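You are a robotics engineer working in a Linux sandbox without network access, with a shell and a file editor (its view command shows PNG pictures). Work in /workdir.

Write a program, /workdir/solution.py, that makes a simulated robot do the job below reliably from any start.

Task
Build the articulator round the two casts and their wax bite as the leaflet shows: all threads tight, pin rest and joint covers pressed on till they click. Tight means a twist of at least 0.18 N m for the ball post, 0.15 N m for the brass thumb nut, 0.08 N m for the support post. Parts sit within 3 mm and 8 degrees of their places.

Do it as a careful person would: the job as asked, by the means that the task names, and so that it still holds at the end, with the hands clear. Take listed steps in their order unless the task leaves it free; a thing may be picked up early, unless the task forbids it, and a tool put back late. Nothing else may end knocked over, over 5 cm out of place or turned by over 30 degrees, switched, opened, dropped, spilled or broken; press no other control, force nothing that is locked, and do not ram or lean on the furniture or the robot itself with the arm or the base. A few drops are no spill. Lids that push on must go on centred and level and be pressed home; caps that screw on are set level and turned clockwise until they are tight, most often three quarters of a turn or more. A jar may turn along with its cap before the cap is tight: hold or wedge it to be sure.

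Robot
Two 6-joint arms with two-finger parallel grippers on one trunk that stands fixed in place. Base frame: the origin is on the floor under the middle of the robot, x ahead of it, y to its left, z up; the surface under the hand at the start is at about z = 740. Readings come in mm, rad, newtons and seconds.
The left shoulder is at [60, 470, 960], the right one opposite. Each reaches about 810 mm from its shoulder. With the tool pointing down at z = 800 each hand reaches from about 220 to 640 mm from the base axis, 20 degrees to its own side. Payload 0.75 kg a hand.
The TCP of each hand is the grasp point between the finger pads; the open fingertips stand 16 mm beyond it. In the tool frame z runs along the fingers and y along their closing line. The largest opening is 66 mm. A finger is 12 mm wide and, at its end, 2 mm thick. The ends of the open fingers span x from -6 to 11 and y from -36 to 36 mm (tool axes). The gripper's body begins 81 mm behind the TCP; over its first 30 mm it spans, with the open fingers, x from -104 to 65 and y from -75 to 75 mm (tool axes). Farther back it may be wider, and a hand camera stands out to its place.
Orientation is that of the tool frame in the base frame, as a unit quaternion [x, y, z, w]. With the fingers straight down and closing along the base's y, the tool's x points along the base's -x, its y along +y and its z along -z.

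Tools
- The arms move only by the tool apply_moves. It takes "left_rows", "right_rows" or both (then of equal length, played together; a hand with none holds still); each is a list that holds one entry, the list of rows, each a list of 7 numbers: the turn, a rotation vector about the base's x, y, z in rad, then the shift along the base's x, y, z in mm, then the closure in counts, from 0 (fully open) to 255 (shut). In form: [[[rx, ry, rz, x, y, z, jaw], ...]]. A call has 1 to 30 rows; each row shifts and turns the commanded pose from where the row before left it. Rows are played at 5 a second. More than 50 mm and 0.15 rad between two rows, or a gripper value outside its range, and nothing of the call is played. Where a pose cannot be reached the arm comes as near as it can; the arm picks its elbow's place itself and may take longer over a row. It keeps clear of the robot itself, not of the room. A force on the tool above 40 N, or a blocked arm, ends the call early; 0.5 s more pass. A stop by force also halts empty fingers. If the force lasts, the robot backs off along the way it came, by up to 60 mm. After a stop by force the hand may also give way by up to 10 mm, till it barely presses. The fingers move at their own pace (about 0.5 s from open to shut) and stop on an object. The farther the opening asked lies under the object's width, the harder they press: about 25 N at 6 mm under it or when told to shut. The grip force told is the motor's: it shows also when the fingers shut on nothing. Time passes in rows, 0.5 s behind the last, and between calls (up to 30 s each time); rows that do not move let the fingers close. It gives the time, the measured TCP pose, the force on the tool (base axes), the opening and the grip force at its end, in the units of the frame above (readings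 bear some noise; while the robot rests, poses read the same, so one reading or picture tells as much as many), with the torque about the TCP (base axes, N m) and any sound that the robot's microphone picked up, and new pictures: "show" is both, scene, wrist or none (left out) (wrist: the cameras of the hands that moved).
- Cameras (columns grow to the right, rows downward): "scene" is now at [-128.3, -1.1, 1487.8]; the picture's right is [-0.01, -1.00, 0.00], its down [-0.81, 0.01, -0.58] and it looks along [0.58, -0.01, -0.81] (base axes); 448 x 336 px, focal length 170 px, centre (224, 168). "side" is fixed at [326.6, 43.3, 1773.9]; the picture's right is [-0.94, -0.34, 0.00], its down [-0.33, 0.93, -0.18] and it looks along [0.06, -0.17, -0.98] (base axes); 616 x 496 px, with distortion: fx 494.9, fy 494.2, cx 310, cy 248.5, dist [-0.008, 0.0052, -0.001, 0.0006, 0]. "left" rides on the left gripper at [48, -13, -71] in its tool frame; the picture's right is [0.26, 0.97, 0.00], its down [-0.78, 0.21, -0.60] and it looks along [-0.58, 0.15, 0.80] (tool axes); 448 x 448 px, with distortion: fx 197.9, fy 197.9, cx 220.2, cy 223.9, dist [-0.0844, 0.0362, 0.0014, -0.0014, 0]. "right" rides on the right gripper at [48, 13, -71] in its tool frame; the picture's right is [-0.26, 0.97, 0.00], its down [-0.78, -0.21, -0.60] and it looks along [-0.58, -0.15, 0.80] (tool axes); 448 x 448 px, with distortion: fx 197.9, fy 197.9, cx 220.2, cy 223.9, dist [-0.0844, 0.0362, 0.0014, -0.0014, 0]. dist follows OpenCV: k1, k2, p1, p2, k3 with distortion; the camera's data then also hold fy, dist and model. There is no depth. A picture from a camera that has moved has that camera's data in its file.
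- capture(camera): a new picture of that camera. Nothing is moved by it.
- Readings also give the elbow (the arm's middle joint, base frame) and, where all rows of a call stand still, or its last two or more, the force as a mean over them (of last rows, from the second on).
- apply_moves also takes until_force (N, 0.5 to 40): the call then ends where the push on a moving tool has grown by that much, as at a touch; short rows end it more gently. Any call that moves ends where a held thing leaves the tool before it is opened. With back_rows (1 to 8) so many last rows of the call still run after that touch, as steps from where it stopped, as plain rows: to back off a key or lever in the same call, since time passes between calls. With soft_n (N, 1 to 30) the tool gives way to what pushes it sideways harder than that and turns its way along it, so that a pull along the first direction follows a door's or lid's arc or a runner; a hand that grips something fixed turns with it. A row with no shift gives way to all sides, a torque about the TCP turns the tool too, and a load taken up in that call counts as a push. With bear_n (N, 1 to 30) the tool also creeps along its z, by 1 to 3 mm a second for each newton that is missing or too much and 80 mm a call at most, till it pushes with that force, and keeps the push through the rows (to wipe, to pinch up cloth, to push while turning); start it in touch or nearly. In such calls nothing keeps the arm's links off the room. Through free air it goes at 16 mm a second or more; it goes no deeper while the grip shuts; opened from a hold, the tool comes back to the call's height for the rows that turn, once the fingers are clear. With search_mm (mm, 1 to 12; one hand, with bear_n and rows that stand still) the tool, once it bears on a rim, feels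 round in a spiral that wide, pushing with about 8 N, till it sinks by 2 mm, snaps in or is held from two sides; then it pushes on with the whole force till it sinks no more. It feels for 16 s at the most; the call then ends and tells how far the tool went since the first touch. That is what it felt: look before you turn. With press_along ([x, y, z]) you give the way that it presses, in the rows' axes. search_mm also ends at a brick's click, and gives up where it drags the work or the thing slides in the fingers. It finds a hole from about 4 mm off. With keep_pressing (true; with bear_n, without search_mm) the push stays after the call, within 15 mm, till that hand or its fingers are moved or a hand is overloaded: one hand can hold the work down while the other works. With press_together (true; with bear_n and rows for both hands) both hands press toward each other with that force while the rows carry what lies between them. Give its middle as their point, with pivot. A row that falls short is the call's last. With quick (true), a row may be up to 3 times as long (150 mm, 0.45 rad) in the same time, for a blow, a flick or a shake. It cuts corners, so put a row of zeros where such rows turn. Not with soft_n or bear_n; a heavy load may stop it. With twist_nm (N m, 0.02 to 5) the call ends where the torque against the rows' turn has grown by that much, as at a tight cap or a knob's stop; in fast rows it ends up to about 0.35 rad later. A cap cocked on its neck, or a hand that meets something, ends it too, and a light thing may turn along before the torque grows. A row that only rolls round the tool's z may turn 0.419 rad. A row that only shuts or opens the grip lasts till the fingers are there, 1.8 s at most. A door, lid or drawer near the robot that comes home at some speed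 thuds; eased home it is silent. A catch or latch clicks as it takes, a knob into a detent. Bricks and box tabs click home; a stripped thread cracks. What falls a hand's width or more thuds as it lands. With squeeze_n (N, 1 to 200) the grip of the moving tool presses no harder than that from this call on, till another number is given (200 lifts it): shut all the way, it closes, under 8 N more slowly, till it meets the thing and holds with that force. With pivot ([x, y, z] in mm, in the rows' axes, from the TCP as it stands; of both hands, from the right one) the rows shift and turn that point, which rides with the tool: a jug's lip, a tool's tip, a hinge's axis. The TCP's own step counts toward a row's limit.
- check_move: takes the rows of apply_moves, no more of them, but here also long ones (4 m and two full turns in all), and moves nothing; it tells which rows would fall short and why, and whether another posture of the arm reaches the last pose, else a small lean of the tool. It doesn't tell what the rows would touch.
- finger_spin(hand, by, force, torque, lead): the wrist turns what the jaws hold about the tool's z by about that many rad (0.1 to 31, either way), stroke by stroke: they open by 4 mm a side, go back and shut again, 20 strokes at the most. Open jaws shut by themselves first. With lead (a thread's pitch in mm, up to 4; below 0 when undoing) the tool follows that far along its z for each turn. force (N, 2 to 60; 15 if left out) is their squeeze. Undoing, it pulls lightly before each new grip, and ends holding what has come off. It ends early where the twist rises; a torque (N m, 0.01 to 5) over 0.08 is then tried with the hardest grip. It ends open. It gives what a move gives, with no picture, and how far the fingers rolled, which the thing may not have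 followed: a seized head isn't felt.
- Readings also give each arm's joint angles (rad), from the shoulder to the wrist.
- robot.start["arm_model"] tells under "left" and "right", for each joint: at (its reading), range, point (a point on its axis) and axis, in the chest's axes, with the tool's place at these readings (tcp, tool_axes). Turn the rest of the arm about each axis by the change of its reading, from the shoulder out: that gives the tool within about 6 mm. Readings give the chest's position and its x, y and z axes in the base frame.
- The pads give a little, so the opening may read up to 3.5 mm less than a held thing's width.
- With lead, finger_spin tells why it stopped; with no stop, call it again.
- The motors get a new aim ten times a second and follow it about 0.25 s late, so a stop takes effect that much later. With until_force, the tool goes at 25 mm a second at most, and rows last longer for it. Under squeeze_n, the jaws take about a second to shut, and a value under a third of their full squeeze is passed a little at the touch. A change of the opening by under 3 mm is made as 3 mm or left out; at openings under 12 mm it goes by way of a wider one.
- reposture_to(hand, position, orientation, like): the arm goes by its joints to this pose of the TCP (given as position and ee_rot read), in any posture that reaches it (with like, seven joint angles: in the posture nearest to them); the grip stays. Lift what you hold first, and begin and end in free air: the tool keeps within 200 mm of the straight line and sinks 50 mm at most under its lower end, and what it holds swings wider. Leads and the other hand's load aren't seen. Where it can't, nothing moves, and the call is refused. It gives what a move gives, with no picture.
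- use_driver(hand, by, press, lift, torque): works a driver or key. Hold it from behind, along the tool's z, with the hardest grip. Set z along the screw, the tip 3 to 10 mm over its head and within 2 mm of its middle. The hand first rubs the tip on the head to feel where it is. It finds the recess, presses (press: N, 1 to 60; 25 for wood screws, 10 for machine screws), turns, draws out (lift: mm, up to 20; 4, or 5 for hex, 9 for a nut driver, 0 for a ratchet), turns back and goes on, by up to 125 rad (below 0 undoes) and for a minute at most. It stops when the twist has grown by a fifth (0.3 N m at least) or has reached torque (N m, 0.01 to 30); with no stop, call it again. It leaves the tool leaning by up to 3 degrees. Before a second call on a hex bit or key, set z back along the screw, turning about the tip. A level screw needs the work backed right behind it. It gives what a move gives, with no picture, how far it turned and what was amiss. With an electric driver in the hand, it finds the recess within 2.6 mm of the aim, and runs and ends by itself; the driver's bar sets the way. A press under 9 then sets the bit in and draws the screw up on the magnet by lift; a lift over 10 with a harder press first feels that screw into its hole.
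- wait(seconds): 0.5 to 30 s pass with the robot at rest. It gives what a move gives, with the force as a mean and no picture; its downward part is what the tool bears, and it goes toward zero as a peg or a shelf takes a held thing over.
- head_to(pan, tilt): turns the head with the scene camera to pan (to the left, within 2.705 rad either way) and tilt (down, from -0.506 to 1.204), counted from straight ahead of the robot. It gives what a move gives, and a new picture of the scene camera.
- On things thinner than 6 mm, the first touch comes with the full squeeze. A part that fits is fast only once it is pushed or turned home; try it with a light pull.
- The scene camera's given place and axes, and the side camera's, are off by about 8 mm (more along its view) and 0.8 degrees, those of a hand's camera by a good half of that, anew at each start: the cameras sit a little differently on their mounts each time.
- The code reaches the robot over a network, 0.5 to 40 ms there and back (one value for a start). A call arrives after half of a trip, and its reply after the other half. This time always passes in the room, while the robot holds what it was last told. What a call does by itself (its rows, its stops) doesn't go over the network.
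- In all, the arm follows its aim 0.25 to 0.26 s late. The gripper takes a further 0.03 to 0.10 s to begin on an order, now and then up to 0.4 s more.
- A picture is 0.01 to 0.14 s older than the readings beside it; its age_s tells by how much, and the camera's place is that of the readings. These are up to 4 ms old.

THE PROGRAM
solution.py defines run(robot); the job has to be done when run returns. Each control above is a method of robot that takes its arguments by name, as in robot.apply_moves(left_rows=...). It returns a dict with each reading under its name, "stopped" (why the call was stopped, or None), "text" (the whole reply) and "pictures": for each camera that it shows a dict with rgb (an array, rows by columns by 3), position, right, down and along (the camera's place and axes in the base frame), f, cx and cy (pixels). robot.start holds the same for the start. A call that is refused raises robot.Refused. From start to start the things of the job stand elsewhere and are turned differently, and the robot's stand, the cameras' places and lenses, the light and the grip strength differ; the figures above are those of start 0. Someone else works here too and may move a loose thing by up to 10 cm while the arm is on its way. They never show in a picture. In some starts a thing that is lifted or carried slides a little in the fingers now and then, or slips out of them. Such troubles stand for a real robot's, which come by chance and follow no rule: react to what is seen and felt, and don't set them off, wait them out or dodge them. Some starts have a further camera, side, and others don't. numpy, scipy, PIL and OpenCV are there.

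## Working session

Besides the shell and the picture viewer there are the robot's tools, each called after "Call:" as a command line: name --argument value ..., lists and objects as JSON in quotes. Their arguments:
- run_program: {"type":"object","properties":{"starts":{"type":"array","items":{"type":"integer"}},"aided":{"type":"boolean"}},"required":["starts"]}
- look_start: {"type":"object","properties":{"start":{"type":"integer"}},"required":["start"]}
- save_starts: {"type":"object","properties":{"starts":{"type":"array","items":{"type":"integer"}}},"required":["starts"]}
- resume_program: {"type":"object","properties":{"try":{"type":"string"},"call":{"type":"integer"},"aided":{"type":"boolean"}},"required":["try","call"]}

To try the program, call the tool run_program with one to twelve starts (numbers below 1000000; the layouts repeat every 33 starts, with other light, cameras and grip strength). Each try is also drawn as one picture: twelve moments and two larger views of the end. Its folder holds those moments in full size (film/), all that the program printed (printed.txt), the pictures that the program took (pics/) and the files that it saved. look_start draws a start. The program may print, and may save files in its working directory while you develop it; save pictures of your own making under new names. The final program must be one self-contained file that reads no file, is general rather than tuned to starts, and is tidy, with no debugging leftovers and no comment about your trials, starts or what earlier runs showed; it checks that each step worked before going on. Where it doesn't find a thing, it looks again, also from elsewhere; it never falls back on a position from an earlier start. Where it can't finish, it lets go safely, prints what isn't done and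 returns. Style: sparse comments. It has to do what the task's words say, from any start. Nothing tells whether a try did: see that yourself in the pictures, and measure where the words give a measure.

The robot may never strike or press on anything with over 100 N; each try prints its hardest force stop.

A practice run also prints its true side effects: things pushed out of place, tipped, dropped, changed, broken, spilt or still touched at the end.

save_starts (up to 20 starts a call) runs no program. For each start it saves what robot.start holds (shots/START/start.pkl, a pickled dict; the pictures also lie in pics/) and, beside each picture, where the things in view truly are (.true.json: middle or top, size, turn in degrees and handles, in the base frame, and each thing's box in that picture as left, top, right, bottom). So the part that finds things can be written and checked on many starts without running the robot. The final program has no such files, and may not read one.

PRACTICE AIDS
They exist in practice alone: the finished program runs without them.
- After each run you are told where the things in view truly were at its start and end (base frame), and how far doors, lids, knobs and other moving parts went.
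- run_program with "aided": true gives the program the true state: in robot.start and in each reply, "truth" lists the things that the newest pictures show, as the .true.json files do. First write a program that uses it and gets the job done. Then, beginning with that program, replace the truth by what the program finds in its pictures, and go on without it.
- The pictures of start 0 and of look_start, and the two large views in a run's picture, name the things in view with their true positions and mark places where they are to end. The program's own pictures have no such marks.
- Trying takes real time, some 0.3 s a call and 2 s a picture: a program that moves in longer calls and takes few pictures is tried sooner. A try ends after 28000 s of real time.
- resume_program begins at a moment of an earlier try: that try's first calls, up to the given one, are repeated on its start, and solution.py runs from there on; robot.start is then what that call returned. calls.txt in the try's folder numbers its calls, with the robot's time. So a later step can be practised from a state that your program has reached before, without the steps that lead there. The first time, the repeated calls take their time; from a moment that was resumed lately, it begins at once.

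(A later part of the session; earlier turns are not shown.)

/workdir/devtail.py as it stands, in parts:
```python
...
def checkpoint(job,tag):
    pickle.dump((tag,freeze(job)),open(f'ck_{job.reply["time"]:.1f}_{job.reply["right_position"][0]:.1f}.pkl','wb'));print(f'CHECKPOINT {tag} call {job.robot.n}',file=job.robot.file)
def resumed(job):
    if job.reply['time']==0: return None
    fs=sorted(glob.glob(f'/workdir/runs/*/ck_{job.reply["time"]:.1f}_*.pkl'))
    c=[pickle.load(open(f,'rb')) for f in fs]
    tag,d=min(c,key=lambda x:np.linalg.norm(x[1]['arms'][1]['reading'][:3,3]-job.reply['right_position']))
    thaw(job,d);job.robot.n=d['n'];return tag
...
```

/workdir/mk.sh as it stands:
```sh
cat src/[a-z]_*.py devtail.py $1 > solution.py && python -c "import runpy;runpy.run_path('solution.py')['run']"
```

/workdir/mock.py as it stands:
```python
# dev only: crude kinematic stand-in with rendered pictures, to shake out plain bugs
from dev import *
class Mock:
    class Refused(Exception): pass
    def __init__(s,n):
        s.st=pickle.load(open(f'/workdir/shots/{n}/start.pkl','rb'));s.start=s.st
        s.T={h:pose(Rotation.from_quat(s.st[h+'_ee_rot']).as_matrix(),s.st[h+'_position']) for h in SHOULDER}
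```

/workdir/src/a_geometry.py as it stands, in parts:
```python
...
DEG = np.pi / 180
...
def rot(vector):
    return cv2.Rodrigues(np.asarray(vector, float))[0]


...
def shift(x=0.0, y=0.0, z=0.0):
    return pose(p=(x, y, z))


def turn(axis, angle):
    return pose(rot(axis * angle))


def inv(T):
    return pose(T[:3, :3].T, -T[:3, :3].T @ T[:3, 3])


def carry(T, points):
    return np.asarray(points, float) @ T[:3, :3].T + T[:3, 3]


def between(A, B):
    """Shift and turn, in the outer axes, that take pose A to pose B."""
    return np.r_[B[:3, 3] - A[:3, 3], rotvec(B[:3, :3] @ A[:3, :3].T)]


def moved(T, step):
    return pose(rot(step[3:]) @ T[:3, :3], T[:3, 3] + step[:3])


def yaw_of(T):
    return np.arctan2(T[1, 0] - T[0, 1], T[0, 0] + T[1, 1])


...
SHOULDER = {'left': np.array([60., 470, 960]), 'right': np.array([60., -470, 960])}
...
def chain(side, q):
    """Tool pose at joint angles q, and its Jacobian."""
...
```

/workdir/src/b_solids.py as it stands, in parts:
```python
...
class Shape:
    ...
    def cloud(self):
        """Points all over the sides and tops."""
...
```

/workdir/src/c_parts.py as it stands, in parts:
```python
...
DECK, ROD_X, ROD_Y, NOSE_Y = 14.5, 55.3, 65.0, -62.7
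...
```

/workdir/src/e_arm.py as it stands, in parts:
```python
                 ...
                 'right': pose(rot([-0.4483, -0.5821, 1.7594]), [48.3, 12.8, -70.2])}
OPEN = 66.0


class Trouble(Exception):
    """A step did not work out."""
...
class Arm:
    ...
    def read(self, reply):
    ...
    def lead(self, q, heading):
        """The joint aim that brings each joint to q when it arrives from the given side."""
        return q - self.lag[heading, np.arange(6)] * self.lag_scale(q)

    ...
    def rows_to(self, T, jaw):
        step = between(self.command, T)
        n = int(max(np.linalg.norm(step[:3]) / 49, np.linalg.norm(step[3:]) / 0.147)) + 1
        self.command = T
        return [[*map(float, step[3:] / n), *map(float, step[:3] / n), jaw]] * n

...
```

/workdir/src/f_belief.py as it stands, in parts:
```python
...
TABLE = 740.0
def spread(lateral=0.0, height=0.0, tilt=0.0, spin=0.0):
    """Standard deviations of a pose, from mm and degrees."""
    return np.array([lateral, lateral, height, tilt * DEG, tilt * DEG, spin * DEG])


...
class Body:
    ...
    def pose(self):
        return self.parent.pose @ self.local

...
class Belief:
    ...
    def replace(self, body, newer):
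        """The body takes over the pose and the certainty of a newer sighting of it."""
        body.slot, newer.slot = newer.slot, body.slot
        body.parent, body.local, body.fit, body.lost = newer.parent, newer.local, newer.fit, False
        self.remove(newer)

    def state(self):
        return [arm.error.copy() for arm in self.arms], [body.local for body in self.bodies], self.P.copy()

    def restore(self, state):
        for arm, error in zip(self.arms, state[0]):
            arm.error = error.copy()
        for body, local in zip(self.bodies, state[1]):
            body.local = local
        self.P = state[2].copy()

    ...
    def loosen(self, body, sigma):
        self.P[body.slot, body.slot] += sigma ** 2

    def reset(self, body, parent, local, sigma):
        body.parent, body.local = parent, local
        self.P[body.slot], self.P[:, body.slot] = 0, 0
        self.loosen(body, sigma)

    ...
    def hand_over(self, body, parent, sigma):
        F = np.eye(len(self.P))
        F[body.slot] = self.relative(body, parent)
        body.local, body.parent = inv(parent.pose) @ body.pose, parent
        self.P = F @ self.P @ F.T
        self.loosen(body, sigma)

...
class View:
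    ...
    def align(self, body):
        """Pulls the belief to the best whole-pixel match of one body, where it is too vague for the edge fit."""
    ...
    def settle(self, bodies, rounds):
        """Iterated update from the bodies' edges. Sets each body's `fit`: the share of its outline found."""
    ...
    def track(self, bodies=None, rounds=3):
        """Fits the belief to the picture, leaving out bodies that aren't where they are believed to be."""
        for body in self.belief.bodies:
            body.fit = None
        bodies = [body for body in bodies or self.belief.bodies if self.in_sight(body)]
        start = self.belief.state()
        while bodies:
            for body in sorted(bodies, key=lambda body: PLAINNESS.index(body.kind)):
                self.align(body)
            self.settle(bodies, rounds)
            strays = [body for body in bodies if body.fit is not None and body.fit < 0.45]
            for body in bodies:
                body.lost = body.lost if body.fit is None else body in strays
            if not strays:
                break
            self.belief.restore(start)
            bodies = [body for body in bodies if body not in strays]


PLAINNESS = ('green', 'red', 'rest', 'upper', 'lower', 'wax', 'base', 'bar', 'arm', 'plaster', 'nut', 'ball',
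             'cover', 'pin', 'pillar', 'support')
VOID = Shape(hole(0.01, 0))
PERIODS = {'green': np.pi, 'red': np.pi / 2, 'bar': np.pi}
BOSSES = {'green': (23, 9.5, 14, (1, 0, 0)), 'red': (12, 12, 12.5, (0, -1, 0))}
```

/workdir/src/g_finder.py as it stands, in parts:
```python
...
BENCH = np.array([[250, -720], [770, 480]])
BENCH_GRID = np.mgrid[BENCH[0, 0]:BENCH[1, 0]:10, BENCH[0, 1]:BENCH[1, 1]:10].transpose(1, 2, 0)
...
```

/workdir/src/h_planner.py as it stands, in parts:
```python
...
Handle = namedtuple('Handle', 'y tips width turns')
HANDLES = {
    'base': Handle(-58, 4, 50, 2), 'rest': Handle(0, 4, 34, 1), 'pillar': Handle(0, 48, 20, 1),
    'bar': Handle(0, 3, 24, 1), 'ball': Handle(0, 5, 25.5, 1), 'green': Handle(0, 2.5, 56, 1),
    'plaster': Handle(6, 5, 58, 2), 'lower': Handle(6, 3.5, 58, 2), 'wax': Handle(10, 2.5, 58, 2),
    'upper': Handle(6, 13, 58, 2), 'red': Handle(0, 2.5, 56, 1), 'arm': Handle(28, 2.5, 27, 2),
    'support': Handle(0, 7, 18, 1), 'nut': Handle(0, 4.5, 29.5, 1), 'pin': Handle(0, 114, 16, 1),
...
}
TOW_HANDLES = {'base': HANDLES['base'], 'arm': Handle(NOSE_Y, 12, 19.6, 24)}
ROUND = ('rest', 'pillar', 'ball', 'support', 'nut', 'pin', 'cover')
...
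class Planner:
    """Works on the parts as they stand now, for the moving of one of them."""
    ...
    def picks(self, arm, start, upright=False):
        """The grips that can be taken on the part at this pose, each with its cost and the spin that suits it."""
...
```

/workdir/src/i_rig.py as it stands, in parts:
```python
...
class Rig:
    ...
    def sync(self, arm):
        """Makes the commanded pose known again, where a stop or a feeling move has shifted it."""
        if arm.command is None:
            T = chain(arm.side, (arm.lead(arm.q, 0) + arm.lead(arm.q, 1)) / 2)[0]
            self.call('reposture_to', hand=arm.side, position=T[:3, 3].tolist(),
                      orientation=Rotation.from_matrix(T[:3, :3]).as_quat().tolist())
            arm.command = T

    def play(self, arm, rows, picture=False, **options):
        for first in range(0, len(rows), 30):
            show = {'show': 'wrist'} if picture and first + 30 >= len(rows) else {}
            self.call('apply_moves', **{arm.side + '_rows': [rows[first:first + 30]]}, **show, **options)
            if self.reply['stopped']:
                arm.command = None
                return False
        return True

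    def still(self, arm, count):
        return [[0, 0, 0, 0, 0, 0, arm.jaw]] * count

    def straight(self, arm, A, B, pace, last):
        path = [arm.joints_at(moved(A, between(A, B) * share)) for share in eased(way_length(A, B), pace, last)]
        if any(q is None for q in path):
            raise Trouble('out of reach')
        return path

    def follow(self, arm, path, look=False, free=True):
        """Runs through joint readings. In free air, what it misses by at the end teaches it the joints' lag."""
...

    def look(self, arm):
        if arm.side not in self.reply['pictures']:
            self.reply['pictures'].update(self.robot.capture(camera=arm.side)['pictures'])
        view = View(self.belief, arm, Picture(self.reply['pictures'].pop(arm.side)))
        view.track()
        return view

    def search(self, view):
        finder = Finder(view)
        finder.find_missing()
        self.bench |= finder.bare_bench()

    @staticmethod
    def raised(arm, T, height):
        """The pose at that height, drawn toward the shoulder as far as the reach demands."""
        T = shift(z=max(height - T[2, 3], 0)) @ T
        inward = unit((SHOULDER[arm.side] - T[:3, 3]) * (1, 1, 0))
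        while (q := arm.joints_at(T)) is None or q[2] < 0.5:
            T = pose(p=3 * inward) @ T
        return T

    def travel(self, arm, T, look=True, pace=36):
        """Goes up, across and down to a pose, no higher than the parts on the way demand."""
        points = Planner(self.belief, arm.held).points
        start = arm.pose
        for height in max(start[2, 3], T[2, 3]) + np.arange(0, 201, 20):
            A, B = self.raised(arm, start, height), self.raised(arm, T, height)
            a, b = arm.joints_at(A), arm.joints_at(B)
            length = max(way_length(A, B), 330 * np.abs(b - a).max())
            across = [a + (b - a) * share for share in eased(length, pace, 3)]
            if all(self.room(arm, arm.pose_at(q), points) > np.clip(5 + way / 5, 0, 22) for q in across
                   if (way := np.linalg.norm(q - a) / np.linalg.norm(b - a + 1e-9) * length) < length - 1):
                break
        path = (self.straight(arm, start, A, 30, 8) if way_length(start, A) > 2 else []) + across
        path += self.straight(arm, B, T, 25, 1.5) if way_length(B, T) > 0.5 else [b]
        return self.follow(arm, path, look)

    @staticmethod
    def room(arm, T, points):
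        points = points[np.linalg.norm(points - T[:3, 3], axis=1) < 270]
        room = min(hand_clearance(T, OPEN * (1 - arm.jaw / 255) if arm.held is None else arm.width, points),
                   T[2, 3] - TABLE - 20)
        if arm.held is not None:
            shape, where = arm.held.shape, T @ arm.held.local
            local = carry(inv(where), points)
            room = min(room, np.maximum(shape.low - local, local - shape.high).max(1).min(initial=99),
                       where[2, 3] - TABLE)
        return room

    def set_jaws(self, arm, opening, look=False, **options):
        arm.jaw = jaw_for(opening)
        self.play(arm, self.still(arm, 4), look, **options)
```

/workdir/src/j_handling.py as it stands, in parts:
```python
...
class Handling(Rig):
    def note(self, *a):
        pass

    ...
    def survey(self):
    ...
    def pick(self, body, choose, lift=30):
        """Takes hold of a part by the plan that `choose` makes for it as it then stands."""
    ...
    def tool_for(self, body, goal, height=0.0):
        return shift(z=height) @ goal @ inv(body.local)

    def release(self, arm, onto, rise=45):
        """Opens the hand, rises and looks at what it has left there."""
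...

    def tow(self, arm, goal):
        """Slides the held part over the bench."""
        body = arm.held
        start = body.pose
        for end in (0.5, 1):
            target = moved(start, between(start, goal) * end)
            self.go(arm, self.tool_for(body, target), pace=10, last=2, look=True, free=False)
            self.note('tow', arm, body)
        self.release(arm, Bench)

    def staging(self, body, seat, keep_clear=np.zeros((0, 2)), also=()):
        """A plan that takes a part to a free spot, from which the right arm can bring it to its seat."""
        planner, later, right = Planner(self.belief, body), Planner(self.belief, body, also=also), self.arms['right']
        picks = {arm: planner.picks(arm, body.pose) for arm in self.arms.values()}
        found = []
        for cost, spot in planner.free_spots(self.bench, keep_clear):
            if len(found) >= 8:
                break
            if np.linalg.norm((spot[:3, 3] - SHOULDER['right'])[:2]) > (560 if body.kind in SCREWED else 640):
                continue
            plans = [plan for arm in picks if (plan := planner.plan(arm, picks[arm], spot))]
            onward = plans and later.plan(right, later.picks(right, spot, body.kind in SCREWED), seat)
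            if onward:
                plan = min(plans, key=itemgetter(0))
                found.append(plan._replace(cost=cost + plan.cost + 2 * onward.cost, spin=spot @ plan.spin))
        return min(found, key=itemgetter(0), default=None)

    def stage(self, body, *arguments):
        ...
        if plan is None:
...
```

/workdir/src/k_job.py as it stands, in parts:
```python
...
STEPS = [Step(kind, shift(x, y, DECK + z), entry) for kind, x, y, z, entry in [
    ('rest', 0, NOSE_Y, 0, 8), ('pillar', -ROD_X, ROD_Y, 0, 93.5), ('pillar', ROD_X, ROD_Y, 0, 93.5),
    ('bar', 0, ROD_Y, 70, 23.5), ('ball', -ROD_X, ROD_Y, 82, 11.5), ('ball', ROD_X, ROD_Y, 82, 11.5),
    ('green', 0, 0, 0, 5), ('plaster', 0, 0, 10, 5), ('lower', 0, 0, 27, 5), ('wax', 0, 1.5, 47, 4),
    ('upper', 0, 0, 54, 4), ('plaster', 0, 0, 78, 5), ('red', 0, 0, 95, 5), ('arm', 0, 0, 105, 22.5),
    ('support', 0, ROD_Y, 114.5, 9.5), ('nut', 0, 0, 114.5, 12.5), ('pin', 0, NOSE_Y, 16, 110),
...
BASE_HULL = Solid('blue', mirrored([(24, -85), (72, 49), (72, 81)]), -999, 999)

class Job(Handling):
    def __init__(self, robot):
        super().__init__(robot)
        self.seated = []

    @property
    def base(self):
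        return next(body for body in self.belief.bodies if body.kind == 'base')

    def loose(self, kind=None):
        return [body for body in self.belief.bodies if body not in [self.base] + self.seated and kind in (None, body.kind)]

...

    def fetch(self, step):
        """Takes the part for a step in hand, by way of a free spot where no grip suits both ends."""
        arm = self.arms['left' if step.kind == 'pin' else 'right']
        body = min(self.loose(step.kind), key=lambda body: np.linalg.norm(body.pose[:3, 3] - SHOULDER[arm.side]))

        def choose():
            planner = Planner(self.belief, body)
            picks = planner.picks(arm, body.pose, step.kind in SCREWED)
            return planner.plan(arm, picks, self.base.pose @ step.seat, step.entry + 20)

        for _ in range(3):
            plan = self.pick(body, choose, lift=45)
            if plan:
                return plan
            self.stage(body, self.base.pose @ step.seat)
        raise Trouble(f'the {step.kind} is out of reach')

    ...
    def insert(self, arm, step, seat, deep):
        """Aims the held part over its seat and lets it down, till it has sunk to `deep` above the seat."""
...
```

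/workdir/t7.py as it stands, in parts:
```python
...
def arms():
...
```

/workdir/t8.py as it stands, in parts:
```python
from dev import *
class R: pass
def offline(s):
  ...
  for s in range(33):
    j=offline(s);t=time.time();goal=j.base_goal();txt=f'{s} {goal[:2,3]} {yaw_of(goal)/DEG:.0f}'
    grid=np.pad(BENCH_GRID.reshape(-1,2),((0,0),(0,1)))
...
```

```bash
cd /workdir && rm mock.py; cut -c1-200 runs/011_start8/dev.txt | grep -v '^ *File\|^    '
```

```text
CHECKPOINT surveyed call 11
#11 40s found green fit None W[ 346.1 -409.8  740. ] y-78.5 t0.0 TRUE[ 349.  -412.   739.5] y-80 t0
#11 40s found rest fit None W[ 344.9 -201.8  740. ] y-1.5 t0.0 TRUE[ 344. -205.  740.] y-102 t0
#11 40s found wax fit None W[ 378.9 -298.4  740. ] y-56.0 t0.0 TRUE[ 378.6 -299.9  739.5] y-56 t0
#11 40s found upper fit None W[ 457.6 -298.   740. ] y-89.1 t0.0 TRUE[ 457.2 -298.   739.5] y-88 t0
#11 40s found plaster fit None W[ 500.1 -505.2  740. ] y-100.3 t0.0 TRUE[ 503.2 -503.9  740. ] y-99 t0
#11 40s found nut fit None W[ 415.4 -498.1  740. ] y-0.6 t0.0
#11 40s found red fit None W[ 619.7 -439.2  740. ] y-10.5 t0.0 TRUE[ 621. -436.  740.] y-88 t0
#11 40s found lower fit None W[ 488.  -390.1  740. ] y-77.6 t0.0 TRUE[ 489.2 -389.2  740.2] y-77 t0
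#11 40s found plaster fit None W[ 567.  -309.3  740. ] y-88.4 t0.0 TRUE[ 567.2 -308.   740. ] y-88 t0
#11 40s found cover fit None W[ 634.4 -230.7  740. ] y-1.6 t0.0
#11 40s found cover fit None W[ 560.4 -374.2  740. ] y2.7 t0.0
#11 40s found support fit None W[ 579.3 -514.8  740. ] y1.2 t0.0
#11 40s found arm fit 0.9 W[593.3  63.5 740. ] y-90.7 t0.1 TRUE[586.4  63.  740.5] y-90 t0
#11 40s found base fit None W[ 510.3 -161.4  740. ] y-95.6 t0.1 TRUE[ 508.1 -162.2  740. ] y-95 t0
#11 40s found bar fit None W[405.   40.4 740.1] y73.4 t0.1 TRUE[400.  37. 740.] y-106 t0
#11 40s found ball fit None W[ 319. -129.  740.] y-12.5 t0.0 TRUE[ 317.  -133.   740.3] y-89 t0
#11 40s found ball fit 0.88 W[480.    8.1 740. ] y2.0 t0.0 TRUE[475.    6.  740.3] y-90 t0
#11 40s found pin fit 0.84 W[587.9 188.  746. ] y-0.0 t0.2 TRUE[579.  186.  746.5] y-90 t2
#11 40s found pillar fit 0.86 W[535.8 187.2 746. ] y0.8 t0.0 TRUE[528. 185. 746.] y-90 t0
#11 40s found pillar fit 0.79 W[483.7 188.2 746. ] y0.7 t0.0 TRUE[476. 185. 746.] y-90 t0
#11 40s base goal [ 410. -135.] -125.0 ['ball']
#13 52s hover ball fit 0.82 W[ 318.9 -128.9  740. ] y-12.8 t0.1 TRUE[ 317.  -133.   740.3] y-89 t0 r w41.0 lean0 F[-0.  1.  2.]
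#15 58s aim ball fit 0.75 W[ 318.8 -128.8  740. ] y-13.8 t0.1 TRUE[ 317.  -133.   740.3] y-89 t0 r w41.0 lean0 F[-3. -5.  3.] [-0.9 -1.4 -0.1 -0.   0.  -0. ]
#16 59s aim ball fit 0.78 W[ 318.7 -128.8  740.1] y-14.0 t0.1 TRUE[ 317.  -133.   740.3] y-89 t0 r w41.0 lean1 F[ 2.  3. -5.] [-1.9 -2.  -0.2 -0.   0.  -0. ]
#17 61s aim ball fit 0.71 W[ 318.7 -128.8  740.1] y-14.3 t0.1 TRUE[ 317.  -133.   740.3] y-89 t0 r w41.0 lean0 F[ 4.  5. -4.] [-0.2 -0.6 -0.7  0.   0.  -0. ]
#18 63s shut ball fit 0.7 W[ 318.5 -128.8  740.1] y-15.1 t0.2 TRUE[ 317.  -133.   740.3] y-89 t0 r w24.2 lean0 F[4. 5. 0.]
#19 65s lifted ball fit 0.7 W[ 317.3 -129.5  769.7] y-15.4 t0.8 TRUE[ 316.  -134.   769.3] y-89 t1 r w24.2 lean1 F[-1. -1. -5.]
#22 74s down ball fit 0.7 W[329.9  20.6 741.4] y-12.6 t0.2 TRUE[327.   16.  740.3] y-86 t0 r w24.2 lean0 F[ 2.  5. 14.]
#24 79s left ball fit 0.8 W[330.   20.9 740. ] y-12.1 t0.0 TRUE[327.   16.  740.3] y-86 t0 r w36.2 lean0 F[ 1.  0. -4.]
#25 84s hover base fit 0.83 W[ 510.  -160.6  740. ] y-95.4 t0.1 TRUE[ 508.1 -162.2  740. ] y-95 t0 r w66.0 lean1 F[1. 1. 2.]
#27 90s aim base fit 0.79 W[ 510.  -160.5  740. ] y-95.4 t0.1 TRUE[ 508.1 -162.2  740. ] y-95 t0 r w66.0 lean0 F[-5. -4.  3.] [ 0.   0.2  1.1  0.   0.  -0. ]
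#28 91s shut base fit 0.76 W[ 509.9 -160.6  740. ] y-95.4 t0.1 TRUE[ 507.1 -162.1  740. ] y-94 t0 r w52.3 lean0 F[-9. -7.  3.]
#29 94s tow base fit 0.01 W[ 465.8 -151.3  740.9] y-109.5 t0.4 TRUE[ 478.1 -152.5  740. ] y-103 t0 r w47.3 lean1 F[12.  4. -1.]
  #30 apply_moves {'show': 'wrist'} STOP stopped in row 7 (right hand): the held thing left the tool; the commanded pose is now the measured one ['stopped in row 7 (right hand): the held thing left th
Traceback (most recent call last):
<run_path>.Trouble: a move was stopped: stopped in row 7 (right hand): the held thing left the tool; the commanded pose is now the measured one
```

View /workdir/runs/011_start8/film.png

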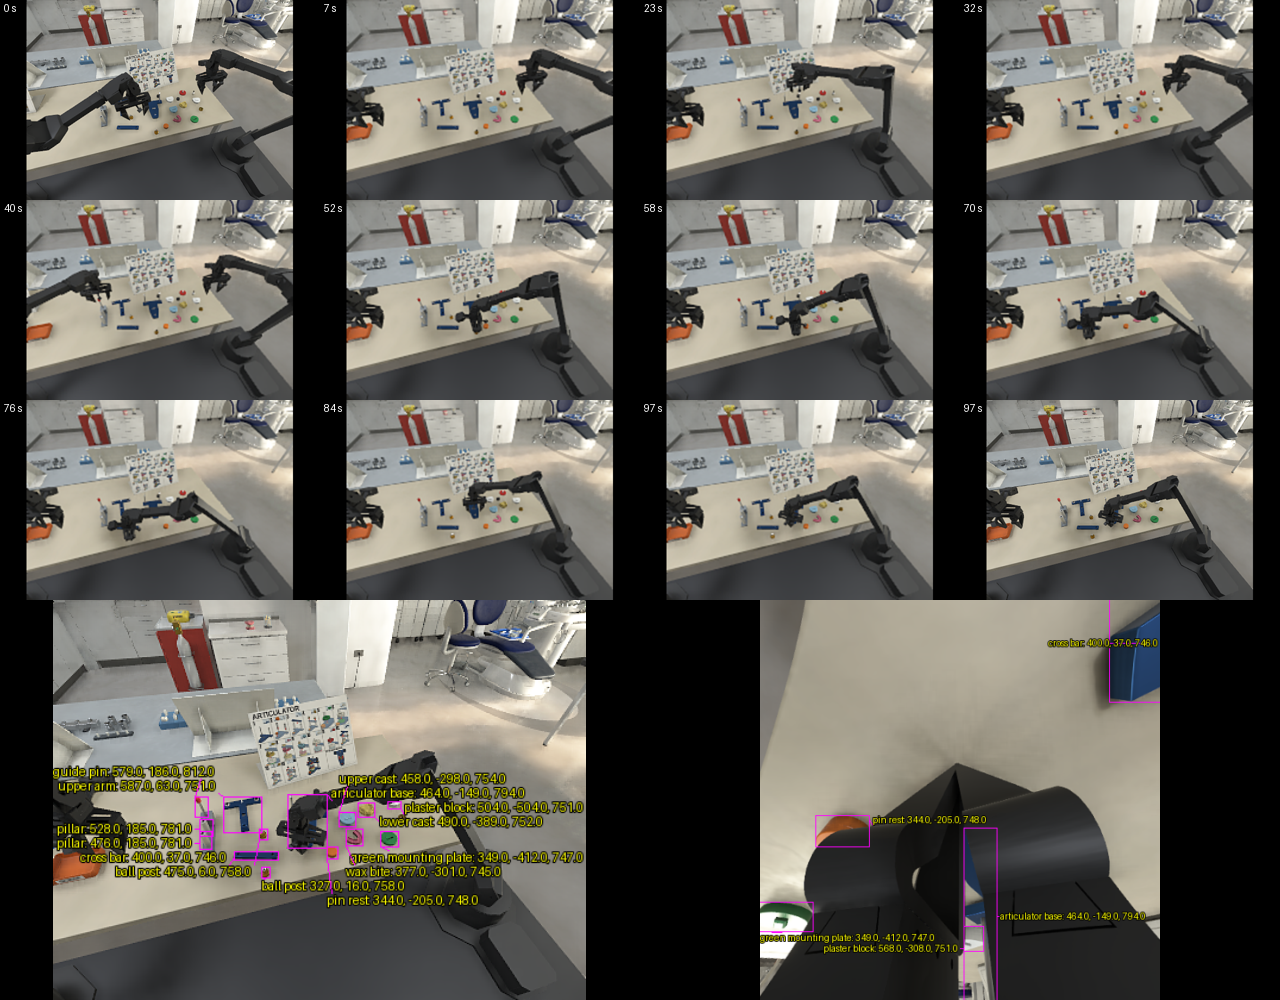

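```bash
cd /workdir && python - <<'E'
p='src/f_belief.py';s=open(p).read()
s=s.replace('''            self.belief.restore(start)
            bodies = [body for body in bodies if body not in strays]
''','''            self.belief.restore(start)
            bodies = [body for body in bodies if body not in strays]

    def recover(self, body):
        """Looks for a lost body in the near surroundings, in case it was only nudged or has slid in the grip."""
        start = self.belief.state()
        for size in (1.5, 4, 8):
            body.lost = False
            self.belief.loosen(body, size * (spread(1, 0, 0, 1.2) if body.parent is Bench else spread(0.8, 1, 2, 1)))
            self.align(body)
            self.settle([body], 6)
            body.lost = (body.fit or 0) < 0.6
            if not body.lost:
                return
            self.belief.restore(start)
''')
open(p,'w').write(s)

p='src/i_rig.py';s=open(p).read()
s=s.replace('''        view.track()
        return view
''','''        view.track()
        for body in self.belief.bodies:
            if body.lost and body.fit is not None:
                view.recover(body)
        return view
''')
s=s.replace('''                arm.command = None
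                return False
''','''                arm.command = None
                if arm.held is not None and 'left the tool' in self.reply['stopped']:
                    self.let_slip(arm)
                return False
''')
s=s.replace('''    def still(self, arm, count):''','''    def let_slip(self, arm):
        """Notes that the held part is gone from the hand and lies somewhere below."""
        body, arm.held = arm.held, None
        self.belief.reset(body, Bench, pose(rot(Z * yaw_of(body.pose)), [*body.pose[:2, 3], TABLE]), spread(5, 0.1, 0.1, 5))
        body.lost = True

    def still(self, arm, count):''')
s=s.replace('''    def look(self, arm):''','''    def push(self, arm, q, force, rows=5, look=False):
        """Aims the joints so far past q that the tool presses straight down there with about this force."""
        self.sync(arm)
        aim = arm.lead(q + arm.give(q, force), arm.give(q, 1) < 0 if force else arm.heading)
        start, end = arm.command, chain(arm.side, aim)[0]
        steps = [row for share in np.linspace(0, 1, rows + 1)[1:]
                 for row in arm.rows_to(moved(start, between(start, end) * share), arm.jaw)]
        self.play(arm, steps + self.still(arm, 3), look)

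    def look(self, arm):''')
open(p,'w').write(s)

p='src/e_arm.py';s=open(p).read()
s=s.replace('''    @staticmethod
    def lag_scale(q):''','''    def give(self, q, force):
        """How far the joints yield when the tool presses down with this force."""
        return -force * chain(self.side, q)[1][2] / STIFFNESS

    @staticmethod
    def lag_scale(q):''')
s=s.replace("return q - self.lag[heading, np.arange(6)] * self.lag_scale(q)","return q - self.lag[1 * heading, np.arange(6)] * self.lag_scale(q)")
s=s.replace("OPEN = 66.0\n","OPEN = 66.0\nSTIFFNESS = 1000 * np.array([43, 130, 115, 10, 37, 10])\n")
open(p,'w').write(s)

p='src/j_handling.py';s=open(p).read()
a=s.index('    def tow(self, arm, goal):');b=s.index('    def staging(')
s=s[:a]+'''    def tow(self, arm, way):
        """Slides the held part over the bench through these poses."""
        body, path = arm.held, []
        for A, B in zip(way, way[1:]):
            path += self.straight(arm, self.tool_for(body, A), self.tool_for(body, B), 7, 7)
        self.belief.loosen(body, spread(1, 0.5, 0.5, 1.5))
        self.follow(arm, path, look=True, free=False)
        self.note('tow', arm, body)
        self.release(arm, Bench)

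'''+s[b:]
open(p,'w').write(s)

p='src/k_job.py';s=open(p).read()
a=s.index('    @staticmethod\n    def base_gap');b=s.index('    def fetch(')
s=s[:a]+'''    @staticmethod
    def base_gap(way, points):
        """How near each point comes to the base on its way, with more room asked round its rods at the end."""
        gaps = [(carry(inv(T), points) @ BASE_HULL.normals.T - BASE_HULL.offsets).max(1) for T in way[1:]]
        rods = carry(way[-1], [(-ROD_X, ROD_Y, 0), (ROD_X, ROD_Y, 0)])
        return np.min(gaps + [np.linalg.norm((points - rod)[:, :2], axis=1) - 40 for rod in rods], 0)

    def in_the_way(self, way):
        return [body for body in self.loose() if self.base_gap(way, carry(body.pose, body.shape.cloud[::9])).min() < 14]

    def base_way(self):
        """The way for the base to a place in reach of both arms, that disturbs the fewest parts."""
        found = []
        for first, length, last in product(range(-20, 21, 10), range(0, 241, 20), range(-40, 11, 10)):
            way = trailer_way(self.base.pose, first * DEG, length, last * DEG)
            threads, nose = reaches(way[-1])
            cells = np.rint((carry(way[-1], BASE_HULL.corners)[:, :2] - BENCH[0]) / 10).astype(int)
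            if threads < THREAD_REACH - 12 and nose < NOSE_REACH - 20 and self.bench[cells[:, 0], cells[:, 1]].all():
                blocking = sum(1 if body.kind in ('rest', 'ball') else 2 for body in self.in_the_way(way))
                found.append((blocking + max(nose - 590, 0) / 50 + length / 300 + (abs(first) + abs(last)) / 80, way))
        if not found:
            raise Trouble('no place for the base')
        return min(found, key=itemgetter(0))[1]

    def place_base(self):
        base, right = self.base, self.arms['right']
        grid = np.pad(BENCH_GRID.reshape(-1, 2), ((0, 0), (0, 1)))
        while (np.array(reaches(base.pose)) > (THREAD_REACH, NOSE_REACH)).any():
            way = self.base_way()
            self.note('base goal', None, None, way[-1][:2, 3], yaw_of(way[-1]) / DEG, [b.kind for b in self.in_the_way(way)])
            while blocking := self.in_the_way(way):
                seat = way[-1] @ next(step.seat for step in STEPS if step.kind == blocking[0].kind)
                self.stage(blocking[0], seat, grid[self.base_gap(way, grid) < 14, :2], [carry(way[-1], base.shape.cloud)])

            def choose():
                planner = Planner(self.belief, base)
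                return planner.plan(right, planner.picks(right, base.pose), way[-1])

            if self.pick(base, choose, lift=0) is None:
                raise Trouble('the base is out of reach')
            self.tow(right, [base.pose] + way[1:])

'''+s[b:]
s=s.replace('''

class Job(Handling):''','''THREAD_REACH, NOSE_REACH = 565, 680


def reaches(T):
    """For a base at pose T: from the right shoulder to the farthest thread, and from the left one to the nose."""
    threads = carry(T, [(-ROD_X, ROD_Y, 0), (ROD_X, ROD_Y, 0), (0, 0, 0)]) - SHOULDER['right']
    return np.hypot(*threads.T[:2]).max(), np.hypot(*(carry(T, (0, NOSE_Y, 0)) - SHOULDER['left'])[:2])


def trailer_way(start, first, length, last, axle=shift(y=57)):
    """Poses of a part that is swung by its nose, drawn straight and swung again, none of which twists the grip."""
    way = [start]
    for swing, draw in ((first, 0), (0, length), (last, 0)):
        count = int(np.ceil(abs(swing) / 0.2 + draw / 40))
        for _ in range(count):
            way.append(way[-1] @ axle @ turn(Z, swing / count) @ shift(y=-draw / count) @ inv(axle))
    return way


class Job(Handling):''')
open(p,'w').write(s)

p='t8.py';s=open(p).read()
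s=s[:s.index("    j=offline(s)")]+'''    j=offline(s);t=time.time();way=j.base_way();goal=way[-1];txt=f'{s} {goal[:2,3].round()} {yaw_of(goal)/DEG:.0f} {np.round(reaches(goal))}'
    grid=np.pad(BENCH_GRID.reshape(-1,2),((0,0),(0,1)))
    for b in j.in_the_way(way):
        seat=goal@next(st.seat for st in STEPS if st.kind==b.kind)
        p=j.staging(b,seat,grid[j.base_gap(way,grid)<14,:2],[carry(goal,j.base.shape.cloud)])
        txt+=f' {b.kind}'+('' if p else ':NONE')
        if p:b.local=p.spin
    P=Planner(j.belief,j.base);a=j.arms['right'];txt+=' '+str(bool(P.plan(a,P.picks(a,j.base.pose),goal)))[0]
    print(txt,end=' | ')
'''
open(p,'w').write(s)
E
cat > ex5.py <<'E'
def main(robot):
    job=Job(robot);tag=resumed(job)
    if tag is None:
        job.survey();checkpoint(job,'surveyed')
    if tag in (None,'surveyed'):
        job.place_base();job.note('placed',None,job.base);checkpoint(job,'based')
    step=STEPS[0]
    plan=job.fetch(step);arm=plan.arm;body=arm.held
    job.insert(arm,step,step.seat@plan.spin,4)
    checkpoint(job,'rest in')
    q=arm.q.copy()
    for f in (4,8,12,16,20,24,28,15,0):
        job.push(arm,q,f,look=f in(12,28,0))
        if f in(12,28,0):job.look(arm)
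        job.note('push',arm,body,f,(arm.q-q)*1000,arm.give(q,f)*1000,job.reply.get('right_mean force'))
    job.release(arm,job.base);job.note('released',arm,body);checkpoint(job,'rest done')
E
timeout 550 python t8.py
```

```text
0 [381. -93.] -141 [543. 586.] bar ball ball rest T | 1 [ 396. -138.] -108 [552. 651.] ball ball rest T | 2 [ 388. -134.] -119 [542. 635.] wax ball ball rest T | 3 [ 390. -105.] -133 [551. 603.] ball ball T | 4 [ 390. -126.] -126 [543. 625.] wax ball ball rest T | 5 [ 378. -124.] -131 [531. 615.] ball ball rest T | 6 [ 394. -118.] -125 [552. 620.] ball ball T | 7 [ 383. -130.] -117 [543. 631.] ball T | 8 [ 385. -115.] -135 [538. 609.] ball rest T | 9 [ 382. -105.] -125 [552. 603.] ball ball rest T | 10 [376. -90.] -135 [548. 583.] ball ball rest T | 11 [ 394. -133.] -116 [550. 639.] ball ball rest T | 12 [ 397. -135.] -115 [551. 642.] ball ball T | 13 [ 391. -131.] -122 [544. 632.] wax ball rest T | 14 [ 385. -139.] -122 [534. 636.] ball ball rest T | 15 [ 394. -121.] -126 [549. 623.] ball ball rest T | 16 [368. -74.] -143 [543. 563.] ball ball rest T | 17 [ 389. -133.] -128 [536. 630.] ball ball rest T | 18 [371. -81.] -137 [549. 572.] bar ball ball rest T | 19 [ 389. -111.] -135 [544. 608.] ball ball rest T | 20 [369. -99.] -145 [525. 585.] ball ball T | 21 [ 400. -141.] -111 [552. 652.] ball rest T | 22 [ 387. -136.] -95 [551. 656.] ball ball T | 23 [ 374. -140.] -133 [515. 627.] ball rest T | 24 [ 389. -107.] -131 [551. 605.] ball ball rest T | 25 [ 387. -115.] -120 [553. 618.] ball rest T | 26 [ 384. -134.] -95 [551. 653.] ball ball rest T | 27 [ 393. -143.] -113 [544. 650.] ball T | 28 [ 380. -105.] -136 [539. 598.] ball ball rest T | 29 [ 375. -101.] -131 [544. 594.] ball ball rest T | 30 [ 386. -112.] -123 [552. 613.] ball ball T | 31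 [ 383. -112.] -124 [549. 610.] ball ball rest T | 32 [ 389. -114.] -124 [552. 614.] ball ball T | 
```

```bash
cd /workdir && python - <<'E'
p='src/k_job.py';s=open(p).read()
a=s.index('            def choose():\n                planner = Planner(self.belief, base)');b=s.index('    def fetch(')
s=s[:a]+'''            def choose():
                planner = Planner(self.belief, rest)
                return planner.plan(right, planner.picks(right, rest.pose), way[-1] @ rest.local)

            if self.pick(rest, choose, lift=0) is None:
                raise Trouble('the base is out of reach')
            self.belief.hand_over(rest, base, spread())
            self.belief.hand_over(base, right, spread())
            right.held = base
            self.tow(right, [base.pose] + way[1:])

'''+s[b:]
s=s.replace("""        base, right = self.base, self.arms['right']
        grid""","""        \"\"\"Draws the base by its pin rest to where the right arm can stand upright over every thread.\"\"\"
        base, rest, right = self.base, self.seated[0], self.arms['right']
        grid""")
s=s.replace("1 if body.kind in ('rest', 'ball') else 2","1 if body.kind == 'ball' else 2")
open(p,'w').write(s)
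p='src/h_planner.py';s=open(p).read()
s=s.replace("    'base': Handle(-58, 4, 50, 2), 'rest'","    'rest'")
s=s.replace("TOW_HANDLES = {'base': HANDLES['base'], 'arm': Handle(NOSE_Y, 12, 19.6, 24)}","ARM_BOSS = Handle(NOSE_Y, 12, 19.6, 24)")
open(p,'w').write(s)
E
cat > ex5.py <<'E'
def main(robot):
    job=Job(robot);tag=resumed(job)
    if tag is None:
        job.survey();checkpoint(job,'surveyed')
    step=STEPS[0]
    plan=job.fetch(step);arm=plan.arm;body=arm.held
    job.insert(arm,step,step.seat@plan.spin,4)
    checkpoint(job,'rest in')
    q=arm.q.copy()
    for f in (4,8,12,16,20,24,28,15,0):
        job.push(arm,q,f,look=f in(12,28,0))
        if f in(12,28,0):job.look(arm)
        job.note('push',arm,body,f,(arm.q-q)*1000,arm.give(q,f)*1000,job.reply.get('right_mean force'))
    job.release(arm,job.base);job.note('released',arm,body);job.seated.append(body);checkpoint(job,'rest done')
    job.place_base();job.note('placed',None,job.base);checkpoint(job,'based')
E
sh mk.sh ex5.py
```

```text
(no output)
```

Call:
resume_program --try "011_start8" --call 11 --aided true

```text
start 8: the program ran to its end; ended at 183 s after 56 calls; force stops 3, the hardest at 41 N; side effects: none; picture: runs/012_start8/film.png
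truly, at the start (base frame, mm): articulator base middle [506.0, -162.0, 794.0], turned -95.0 degrees; pillar middle [528.0, 185.0, 781.0], turned -90.0 degrees; pillar middle [476.0, 185.0, 781.0], turned -90.0 degrees; cross bar middle [400.0, 37.0, 746.0], turned -106.0 degrees; green mounting plate middle [349.0, -412.0, 747.0], turned -80.0 degrees; plaster block middle [568.0, -308.0, 751.0], turned -88.0 degrees; lower cast middle [490.0, -389.0, 752.0], turned -77.0 degrees; wax bite middle [377.0, -301.0, 745.0], turned -56.0 degrees; upper cast middle [458.0, -298.0, 754.0], turned -88.0 degrees; plaster block middle [504.0, -504.0, 751.0], turned -99.0 degrees; red mounting plate middle [621.0, -436.0, 756.0], turned -88.0 degrees; upper arm middle [587.0, 63.0, 751.0], turned -90.0 degrees; guide pin middle [579.0, 186.0, 812.0], turned -90.0 degrees; ball post middle [475.0, 6.0, 758.0], turned -90.0 degrees; ball post middle [317.0, -133.0, 758.0], turned -89.0 degrees; pin rest middle [344.0, -205.0, 748.0], turned -102.0 degrees
truly, at the end (base frame, mm): articulator base middle [487.0, -161.0, 794.0], turned -94.0 degrees; pillar middle [528.0, 185.0, 781.0], turned -90.0 degrees; pillar middle [476.0, 185.0, 781.0], turned -90.0 degrees; cross bar middle [400.0, 37.0, 746.0], turned -106.0 degrees; green mounting plate middle [349.0, -412.0, 747.0], turned -80.0 degrees; plaster block middle [568.0, -308.0, 751.0], turned -88.0 degrees; lower cast middle [490.0, -389.0, 752.0], turned -77.0 degrees; wax bite middle [377.0, -301.0, 745.0], turned -56.0 degrees; upper cast middle [458.0, -298.0, 754.0], turned -88.0 degrees; plaster block middle [504.0, -504.0, 751.0], turned -99.0 degrees; red mounting plate middle [621.0, -436.0, 756.0], turned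 -88.0 degrees; upper arm middle [587.0, 63.0, 751.0], turned -90.0 degrees; guide pin middle [579.0, 186.0, 812.0], turned -90.0 degrees; ball post middle [475.0, 6.0, 758.0], turned -90.0 degrees; ball post middle [328.0, 16.0, 758.0], turned -57.0 degrees; pin rest middle [345.0, -73.0, 748.0], turned -162.0 degrees
```

```bash
cd /workdir && cat > d.sh <<'E'
#!/bin/sh
# d.sh RUN_start [grep]
sed -e 's/  */ /g; s/\[ /[/g; s/ \]/]/g; s/\. / /g; s/\.\]/]/g' runs/$1*/dev.txt | grep -v '^ *File\|^ *\^' | cut -c1-${W:-230}
E
chmod +x d.sh; ./d.sh 012
```

```text
#13 51s hover rest fit 0.99 W[344.5 -201.6 740] y-1.0 t0.0 TRUE[344 -205 740] y-102 t0 r w49.9 lean0 F[1 0 2]
#15 57s aim rest fit 0.96 W[344.3 -201.6 740] y-0.8 t0.1 TRUE[344 -205 740] y-102 t0 r w49.9 lean0 F[-1 -0 2] [1.5 0.9 1.3 0 -0 -0]
#16 59s aim rest fit 0.95 W[344.3 -201.6 740] y-0.7 t0.2 TRUE[344 -205 740] y-102 t0 r w49.9 lean0 F[5 4 -4] [-0.3 -1 -0.6 -0 0 -0]
#17 61s shut rest fit 0.94 W[344.3 -201.6 740] y-0.9 t0.3 TRUE[344 -205 740] y-102 t0 r w32.9 lean1 F[4 5 0]
#18 64s lifted rest fit 0.93 W[344.5 -201.2 785.2] y-1.4 t0.5 TRUE[344 -205 785] y-103 t0 r w32.9 lean1 F[-1 -1 -5]
#20 70s over rest fit 0.9 B[1.2 -62.7 25.9] y59.6 t0.3 TRUE[1.3 -63.3 25] y-41 t0 r w32.9 lean0 F[3 2 2] 1.17 3.36
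#21 72s over rest fit 0.89 B[1 -62.4 24.7] y59.8 t0.2 TRUE[0.3 -63.4 24] y-41 t0 r w32.9 lean0 F[1 1 2] 1.06 2.25
#22 74s over rest fit 0.9 B[1.6 -63 24.3] y59.9 t0.4 TRUE[1.3 -63.3 23] y-41 t0 r w32.9 lean0 F[5 4 -5] 1.63 1.81
#23 75s over rest fit 0.91 B[0.9 -62.6 25.2] y59.9 t0.1 TRUE[0.3 -63.4 24] y-41 t0 r w32.9 lean0 F[8 5 -3] 0.91 2.69
#24 77s over rest fit 0.89 B[-0.4 -63.1 26.9] y60.0 t0.1 TRUE[-0.7 -63.4 26] y-41 t0 r w32.9 lean0 F[-1 -0 -2] 0.61 4.36
#25 80s in rest fit 0.89 B[-1.2 -61.5 21] y59.9 t0.6 TRUE[-1.7 -62.5 21] y-40 t9 r w32.9 lean1 F[-3 -5 10] 1.71 -1.5
#26 82s over rest fit 0.84 B[-0.3 -62.4 24.2] y60.1 t1.5 TRUE[-1.8 -62.4 24] y-40 t10 r w32.9 lean0 F[-2 -2 -5] 0.46 1.69
#27 84s over rest fit 0.85 B[-0.7 -62.4 25.7] y60.2 t0.9 TRUE[-2.8 -62.5 25] y-40 t8 r w32.9 lean2 F[8 6 -4] 0.78 3.23
#28 86s over rest fit 0.85 B[-1 -62.3 25.8] y60.2 t0.8 TRUE[-2.8 -62.5 25] y-40 t7 r w32.9 lean3 F[8 6 -3] 1.09 3.34
#29 88s over rest fit 0.83 B[0 -63 25.6] y59.7 t1.1 TRUE[-1.8 -62.4 25] y-41 t7 r w32.9 lean3 F[8 7 -4] 0.29 3.05
#30 90s in rest fit 0.83 B[0.2 -62.1 16.3] y59.9 t0.2 TRUE[-0.8 -62.4 16] y-40 t4 r w32.9 lean4 F[2 1 10] 0.67 -6.16
CHECKPOINT rest in call 30
#31 92s push rest fit 0.83 B[0.5 -62.6 15.6] y60.0 t0.3 TRUE[-0.7 -63.4 16] y-40 t0 r w32.9 lean4 F[6 5 14] 4 [0.5 -1.4 5.7 -0.6 -6.3 -1.8] [-0 15.4 9.1 -2.2 2 -0] [7.78, 5.48, 13.61]
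#32 94s push rest fit 0.83 B[1.1 -63.1 14.9] y60.3 t0.4 TRUE[-0.7 -63.4 16] y-39 t0 r w32.9 lean4 F[12 9 17] 8 [2.2 -2.4 10.7 -6.2 -11 -1.1] [-0 30.8 18.2 -4.3 4.1 -0] [12.34, 9.61, 16.47]
#33 96s push rest fit 0.88 B[1.1 -63.5 18.5] y60.6 t17.0 TRUE[0.3 -63.3 16] y-36 t1 r w32.4 lean4 F[8 6 18] 12 [1.9 -0.9 17.5 -6.3 -13 2.8] [-0 46.1 27.3 -6.5 6.1 -0] [7.9, 6.49, 17.84]
#34 99s push rest fit 0.88 B[1.1 -63.5 18.3] y60.6 t17.0 TRUE[0.3 -63.3 16] y-35 t1 r w32.4 lean4 F[13 10 25] 16 [1.9 -0.5 17.6 -6.3 -13.4 2.8] [-0 61.5 36.4 -8.7 8.2 -0] [11.82, 10.49, 24.71]
 #35 apply_moves {} STOP stopped in row 7 (right hand): the force on the tool passed its limit at 40 N (the readings are from after the stop); the commanded pose is now the measured one ['stops so far: 1, the hardest at 40 N', 'st
#35 101s push rest fit 0.88 B[1.3 -63.4 18.9] y60.6 t17.0 TRUE[0.3 -63.3 16] y-35 t1 r w32.4 lean4 F[-1 -1 7] 20 [2.4 -1.8 17.5 -9.1 -11.5 5.8] [-0 76.9 45.5 -10.8 10.2 -0] [17.14, 11.92, 33.46]
 #36 reposture_to {'hand': 'right', 'position': [449.32708858947274, -151.9346293846773, 788.2143687719208], 'orientation': [-0.34424021146828493, 0.9366758808072335, 0.032920403293800915, 0.05525593333966273]} STOP None ['stops s
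 #37 apply_moves {} STOP stopped in row 8 (right hand): the force on the tool passed its limit at 40 N (the readings are from after the stop); the commanded pose is now the measured one ['stops so far: 2, the hardest at 40 N', 'st
#37 104s push rest fit 0.88 B[1.8 -64 18.8] y60.0 t17.0 TRUE[0.3 -63.3 16] y-33 t1 r w32.2 lean4 F[-2 -1 6] 24 [2.5 -3.8 21.9 -9.6 -14.1 16.3] [-0 92.3 54.6 -13 12.2 -0] [15.42, 11.65, 34.09]
 #38 reposture_to {'hand': 'right', 'position': [448.72600331252124, -152.433049601293, 788.0755128823193], 'orientation': [-0.3395077212842934, 0.9383998054254002, 0.033003457911875436, 0.055236619481794945]} STOP None ['stops so
 #39 apply_moves {'show': 'wrist'} STOP stopped in row 6 (right hand): the force on the tool passed its limit at 41 N (the readings are from after the stop); the commanded pose is now the measured one ['stops so far: 3, the hardes
#39 106s push rest fit 0.96 B[1.3 -63 19.8] y59.6 t21.5 TRUE[0.3 -63.3 16] y-33 t1 r w32.2 lean4 F[-2 -2 5] 28 [3.5 -5 23.9 -13.1 -16.2 19.5] [-0 107.7 63.7 -15.2 14.3 -0] None
 #40 reposture_to {'hand': 'right', 'position': [448.6207483354996, -152.52879820013317, 788.1645969974123], 'orientation': [-0.33948997675182213, 0.9383826937590342, 0.032034524270243316, 0.056198442979900655]} STOP None ['stops 
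 #41 apply_moves {} STOP None ['stops so far: 3, the hardest at 41 N']
#41 109s push rest fit 0.96 B[1.3 -63.2 19.4] y60.1 t21.4 TRUE[0.3 -63.3 16] y-32 t1 r w32.2 lean4 F[11 9 20] 15 [2.4 -3.6 22.9 -9 -15 5.7] [-0 57.7 34.1 -8.1 7.6 -0] [9.66, 8.99, 19.82]
 #42 apply_moves {'show': 'wrist'} STOP None ['stops so far: 3, the hardest at 41 N']
#42 111s push rest fit 0.96 B[1.3 -62.8 19.9] y60.0 t21.5 TRUE[0.2 -62.3 16] y-32 t1 r w32.2 lean4 F[-6 -4 5] 0 [-1.1 -2.8 19.6 0.5 -10.4 -0] [0 -0 -0 0 -0 0] [-6.12, -4.26, 4.75]
 #43 apply_moves {} STOP None ['stops so far: 3, the hardest at 41 N']
 #44 apply_moves {'show': 'wrist'} STOP None ['stops so far: 3, the hardest at 41 N']
#44 115s released rest fit 0.79 B[0.7 -61.9 21.1] y60.2 t21.1 TRUE[0.2 -62.3 16] y-32 t0 r w44.2 lean4 F[-2 -1 -4]
CHECKPOINT rest done call 44
#44 115s base goal [386.9 -112] -135.48 ['ball']
 #45 apply_moves {'show': 'wrist'} STOP None ['stops so far: 3, the hardest at 41 N']
#45 120s hover ball fit 0.85 W[318.2 -128.9 740.1] y-14.4 t0.0 TRUE[317 -133 740.3] y-89 t0 r w41.0 lean0 F[2 2 2]
 #46 apply_moves {'show': 'wrist'} STOP None ['stops so far: 3, the hardest at 41 N']
 #47 apply_moves {'show': 'wrist'} STOP None ['stops so far: 3, the hardest at 41 N']
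#47 125s aim ball fit 0.79 W[318.1 -129 740.1] y-14.7 t0.0 TRUE[317 -133 740.3] y-89 t0 r w41.0 lean0 F[-4 -6 2] [0.5 -0.6 0.4 -0 -0 -0]
 #48 apply_moves {'show': 'wrist'} STOP None ['stops so far: 3, the hardest at 41 N']
#48 127s aim ball fit 0.81 W[318.1 -129 740.1] y-14.8 t0.0 TRUE[317 -133 740.3] y-89 t0 r w41.0 lean0 F[-2 -2 2] [0.3 -0.6 0.5 -0 -0 -0]
 #49 apply_moves {'show': 'wrist', 'squeeze_n': 200} STOP None ['stops so far: 3, the hardest at 41 N']
#49 128s shut ball fit 0.72 W[317.9 -128.7 740.1] y-16.0 t0.0 TRUE[317 -133 740.3] y-89 t0 r w24.0 lean0 F[-2 -4 2]
 #50 apply_moves {'show': 'wrist'} STOP None ['stops so far: 3, the hardest at 41 N']
#50 131s lifted ball fit 0.79 W[317.7 -129.5 769.4] y-16.7 t0.2 TRUE[316 -133 769.3] y-89 t0 r w24.0 lean0 F[-1 -2 -5]
 #51 apply_moves {'show': 'wrist'} STOP None ['stops so far: 3, the hardest at 41 N']
 #52 apply_moves {} STOP None ['stops so far: 3, the hardest at 41 N']
 #53 apply_moves {} STOP None ['stops so far: 3, the hardest at 41 N']
#53 140s down ball fit 0.76 W[330.5 20.4 741.1] y16.2 t0.2 TRUE[328 16 740.3] y-56 t1 r w24.0 lean0 F[-4 -8 9]
 #54 apply_moves {} STOP None ['stops so far: 3, the hardest at 41 N']
 #55 apply_moves {'show': 'wrist'} STOP None ['stops so far: 3, the hardest at 41 N']
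#55 144s left ball fit 0.79 W[330.6 20.9 740] y16.4 t0.0 TRUE[328 16 740.3] y-57 t0 r w36.0 lean0 F[-1 -1 -4]
 #56 apply_moves {'show': 'wrist'} STOP None ['stops so far: 3, the hardest at 41 N']
#56 149s hover rest fit 0.69 B[0.8 -61.9 19.3] y60.4 t18.4 TRUE[0.2 -62.3 16] y-32 t0 r w50.2 lean22 F[2 2 4]
 #57 apply_moves {'show': 'wrist'} STOP None ['stops so far: 3, the hardest at 41 N']
 #58 apply_moves {'show': 'wrist'} STOP None ['stops so far: 3, the hardest at 41 N']
#58 154s aim rest fit 0.49 B[0.6 -61.8 18.5] y60.3 t17.9 TRUE[0.2 -62.3 16] y-32 t0 r w50.2 lean18 F[-5 -4 3] [-0 -0 -0.5 0 0 0]
 #59 apply_moves {'show': 'wrist'} STOP None ['stops so far: 3, the hardest at 41 N']
 #60 apply_moves {'show': 'wrist'} STOP None ['stops so far: 3, the hardest at 41 N']
#60 160s hover rest fit 0.82 B[0.7 -61.9 18.4] y60.5 t17.2 TRUE[0.2 -62.3 16] y-32 t0 r w50.2 lean17 F[-5 -4 1]
 #61 apply_moves {'show': 'wrist'} STOP None ['stops so far: 3, the hardest at 41 N']
 #62 apply_moves {'show': 'wrist'} STOP None ['stops so far: 3, the hardest at 41 N']
#62 165s aim rest fit 0.45 B[0.5 -61.8 17.9] y60.3 t16.9 TRUE[0.2 -62.3 16] y-32 t0 r w50.2 lean17 F[2 2 3] [-0.7 -0.4 0.1 -0 0 -0]
 #63 apply_moves {'show': 'wrist', 'squeeze_n': 200} STOP None ['stops so far: 3, the hardest at 41 N']
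#63 167s shut rest fit 0.48 B[1 -63.2 17.8] y58.9 t17.0 TRUE[0.2 -62.3 16] y-32 t0 r w32.4 lean17 F[1 1 5]
 #64 apply_moves {} STOP None ['stops so far: 3, the hardest at 41 N']
 #65 apply_moves {'show': 'wrist'} STOP None ['stops so far: 3, the hardest at 41 N']
#65 179s tow base fit 0.07 W[388.5 -114.3 739.4] y-137.8 t2.1 TRUE[489.1 -161.1 740] y-94 t0 r w32.4 lean17 F[-3 -7 2]
 #66 apply_moves {} STOP None ['stops so far: 3, the hardest at 41 N']
 #67 apply_moves {'show': 'wrist'} STOP None ['stops so far: 3, the hardest at 41 N']
#67 183s placed base fit 0.03 W[388.5 -114.2 740] y-137.6 t0.0 TRUE[489.1 -161.1 740] y-94 t0
CHECKPOINT based call 67
```

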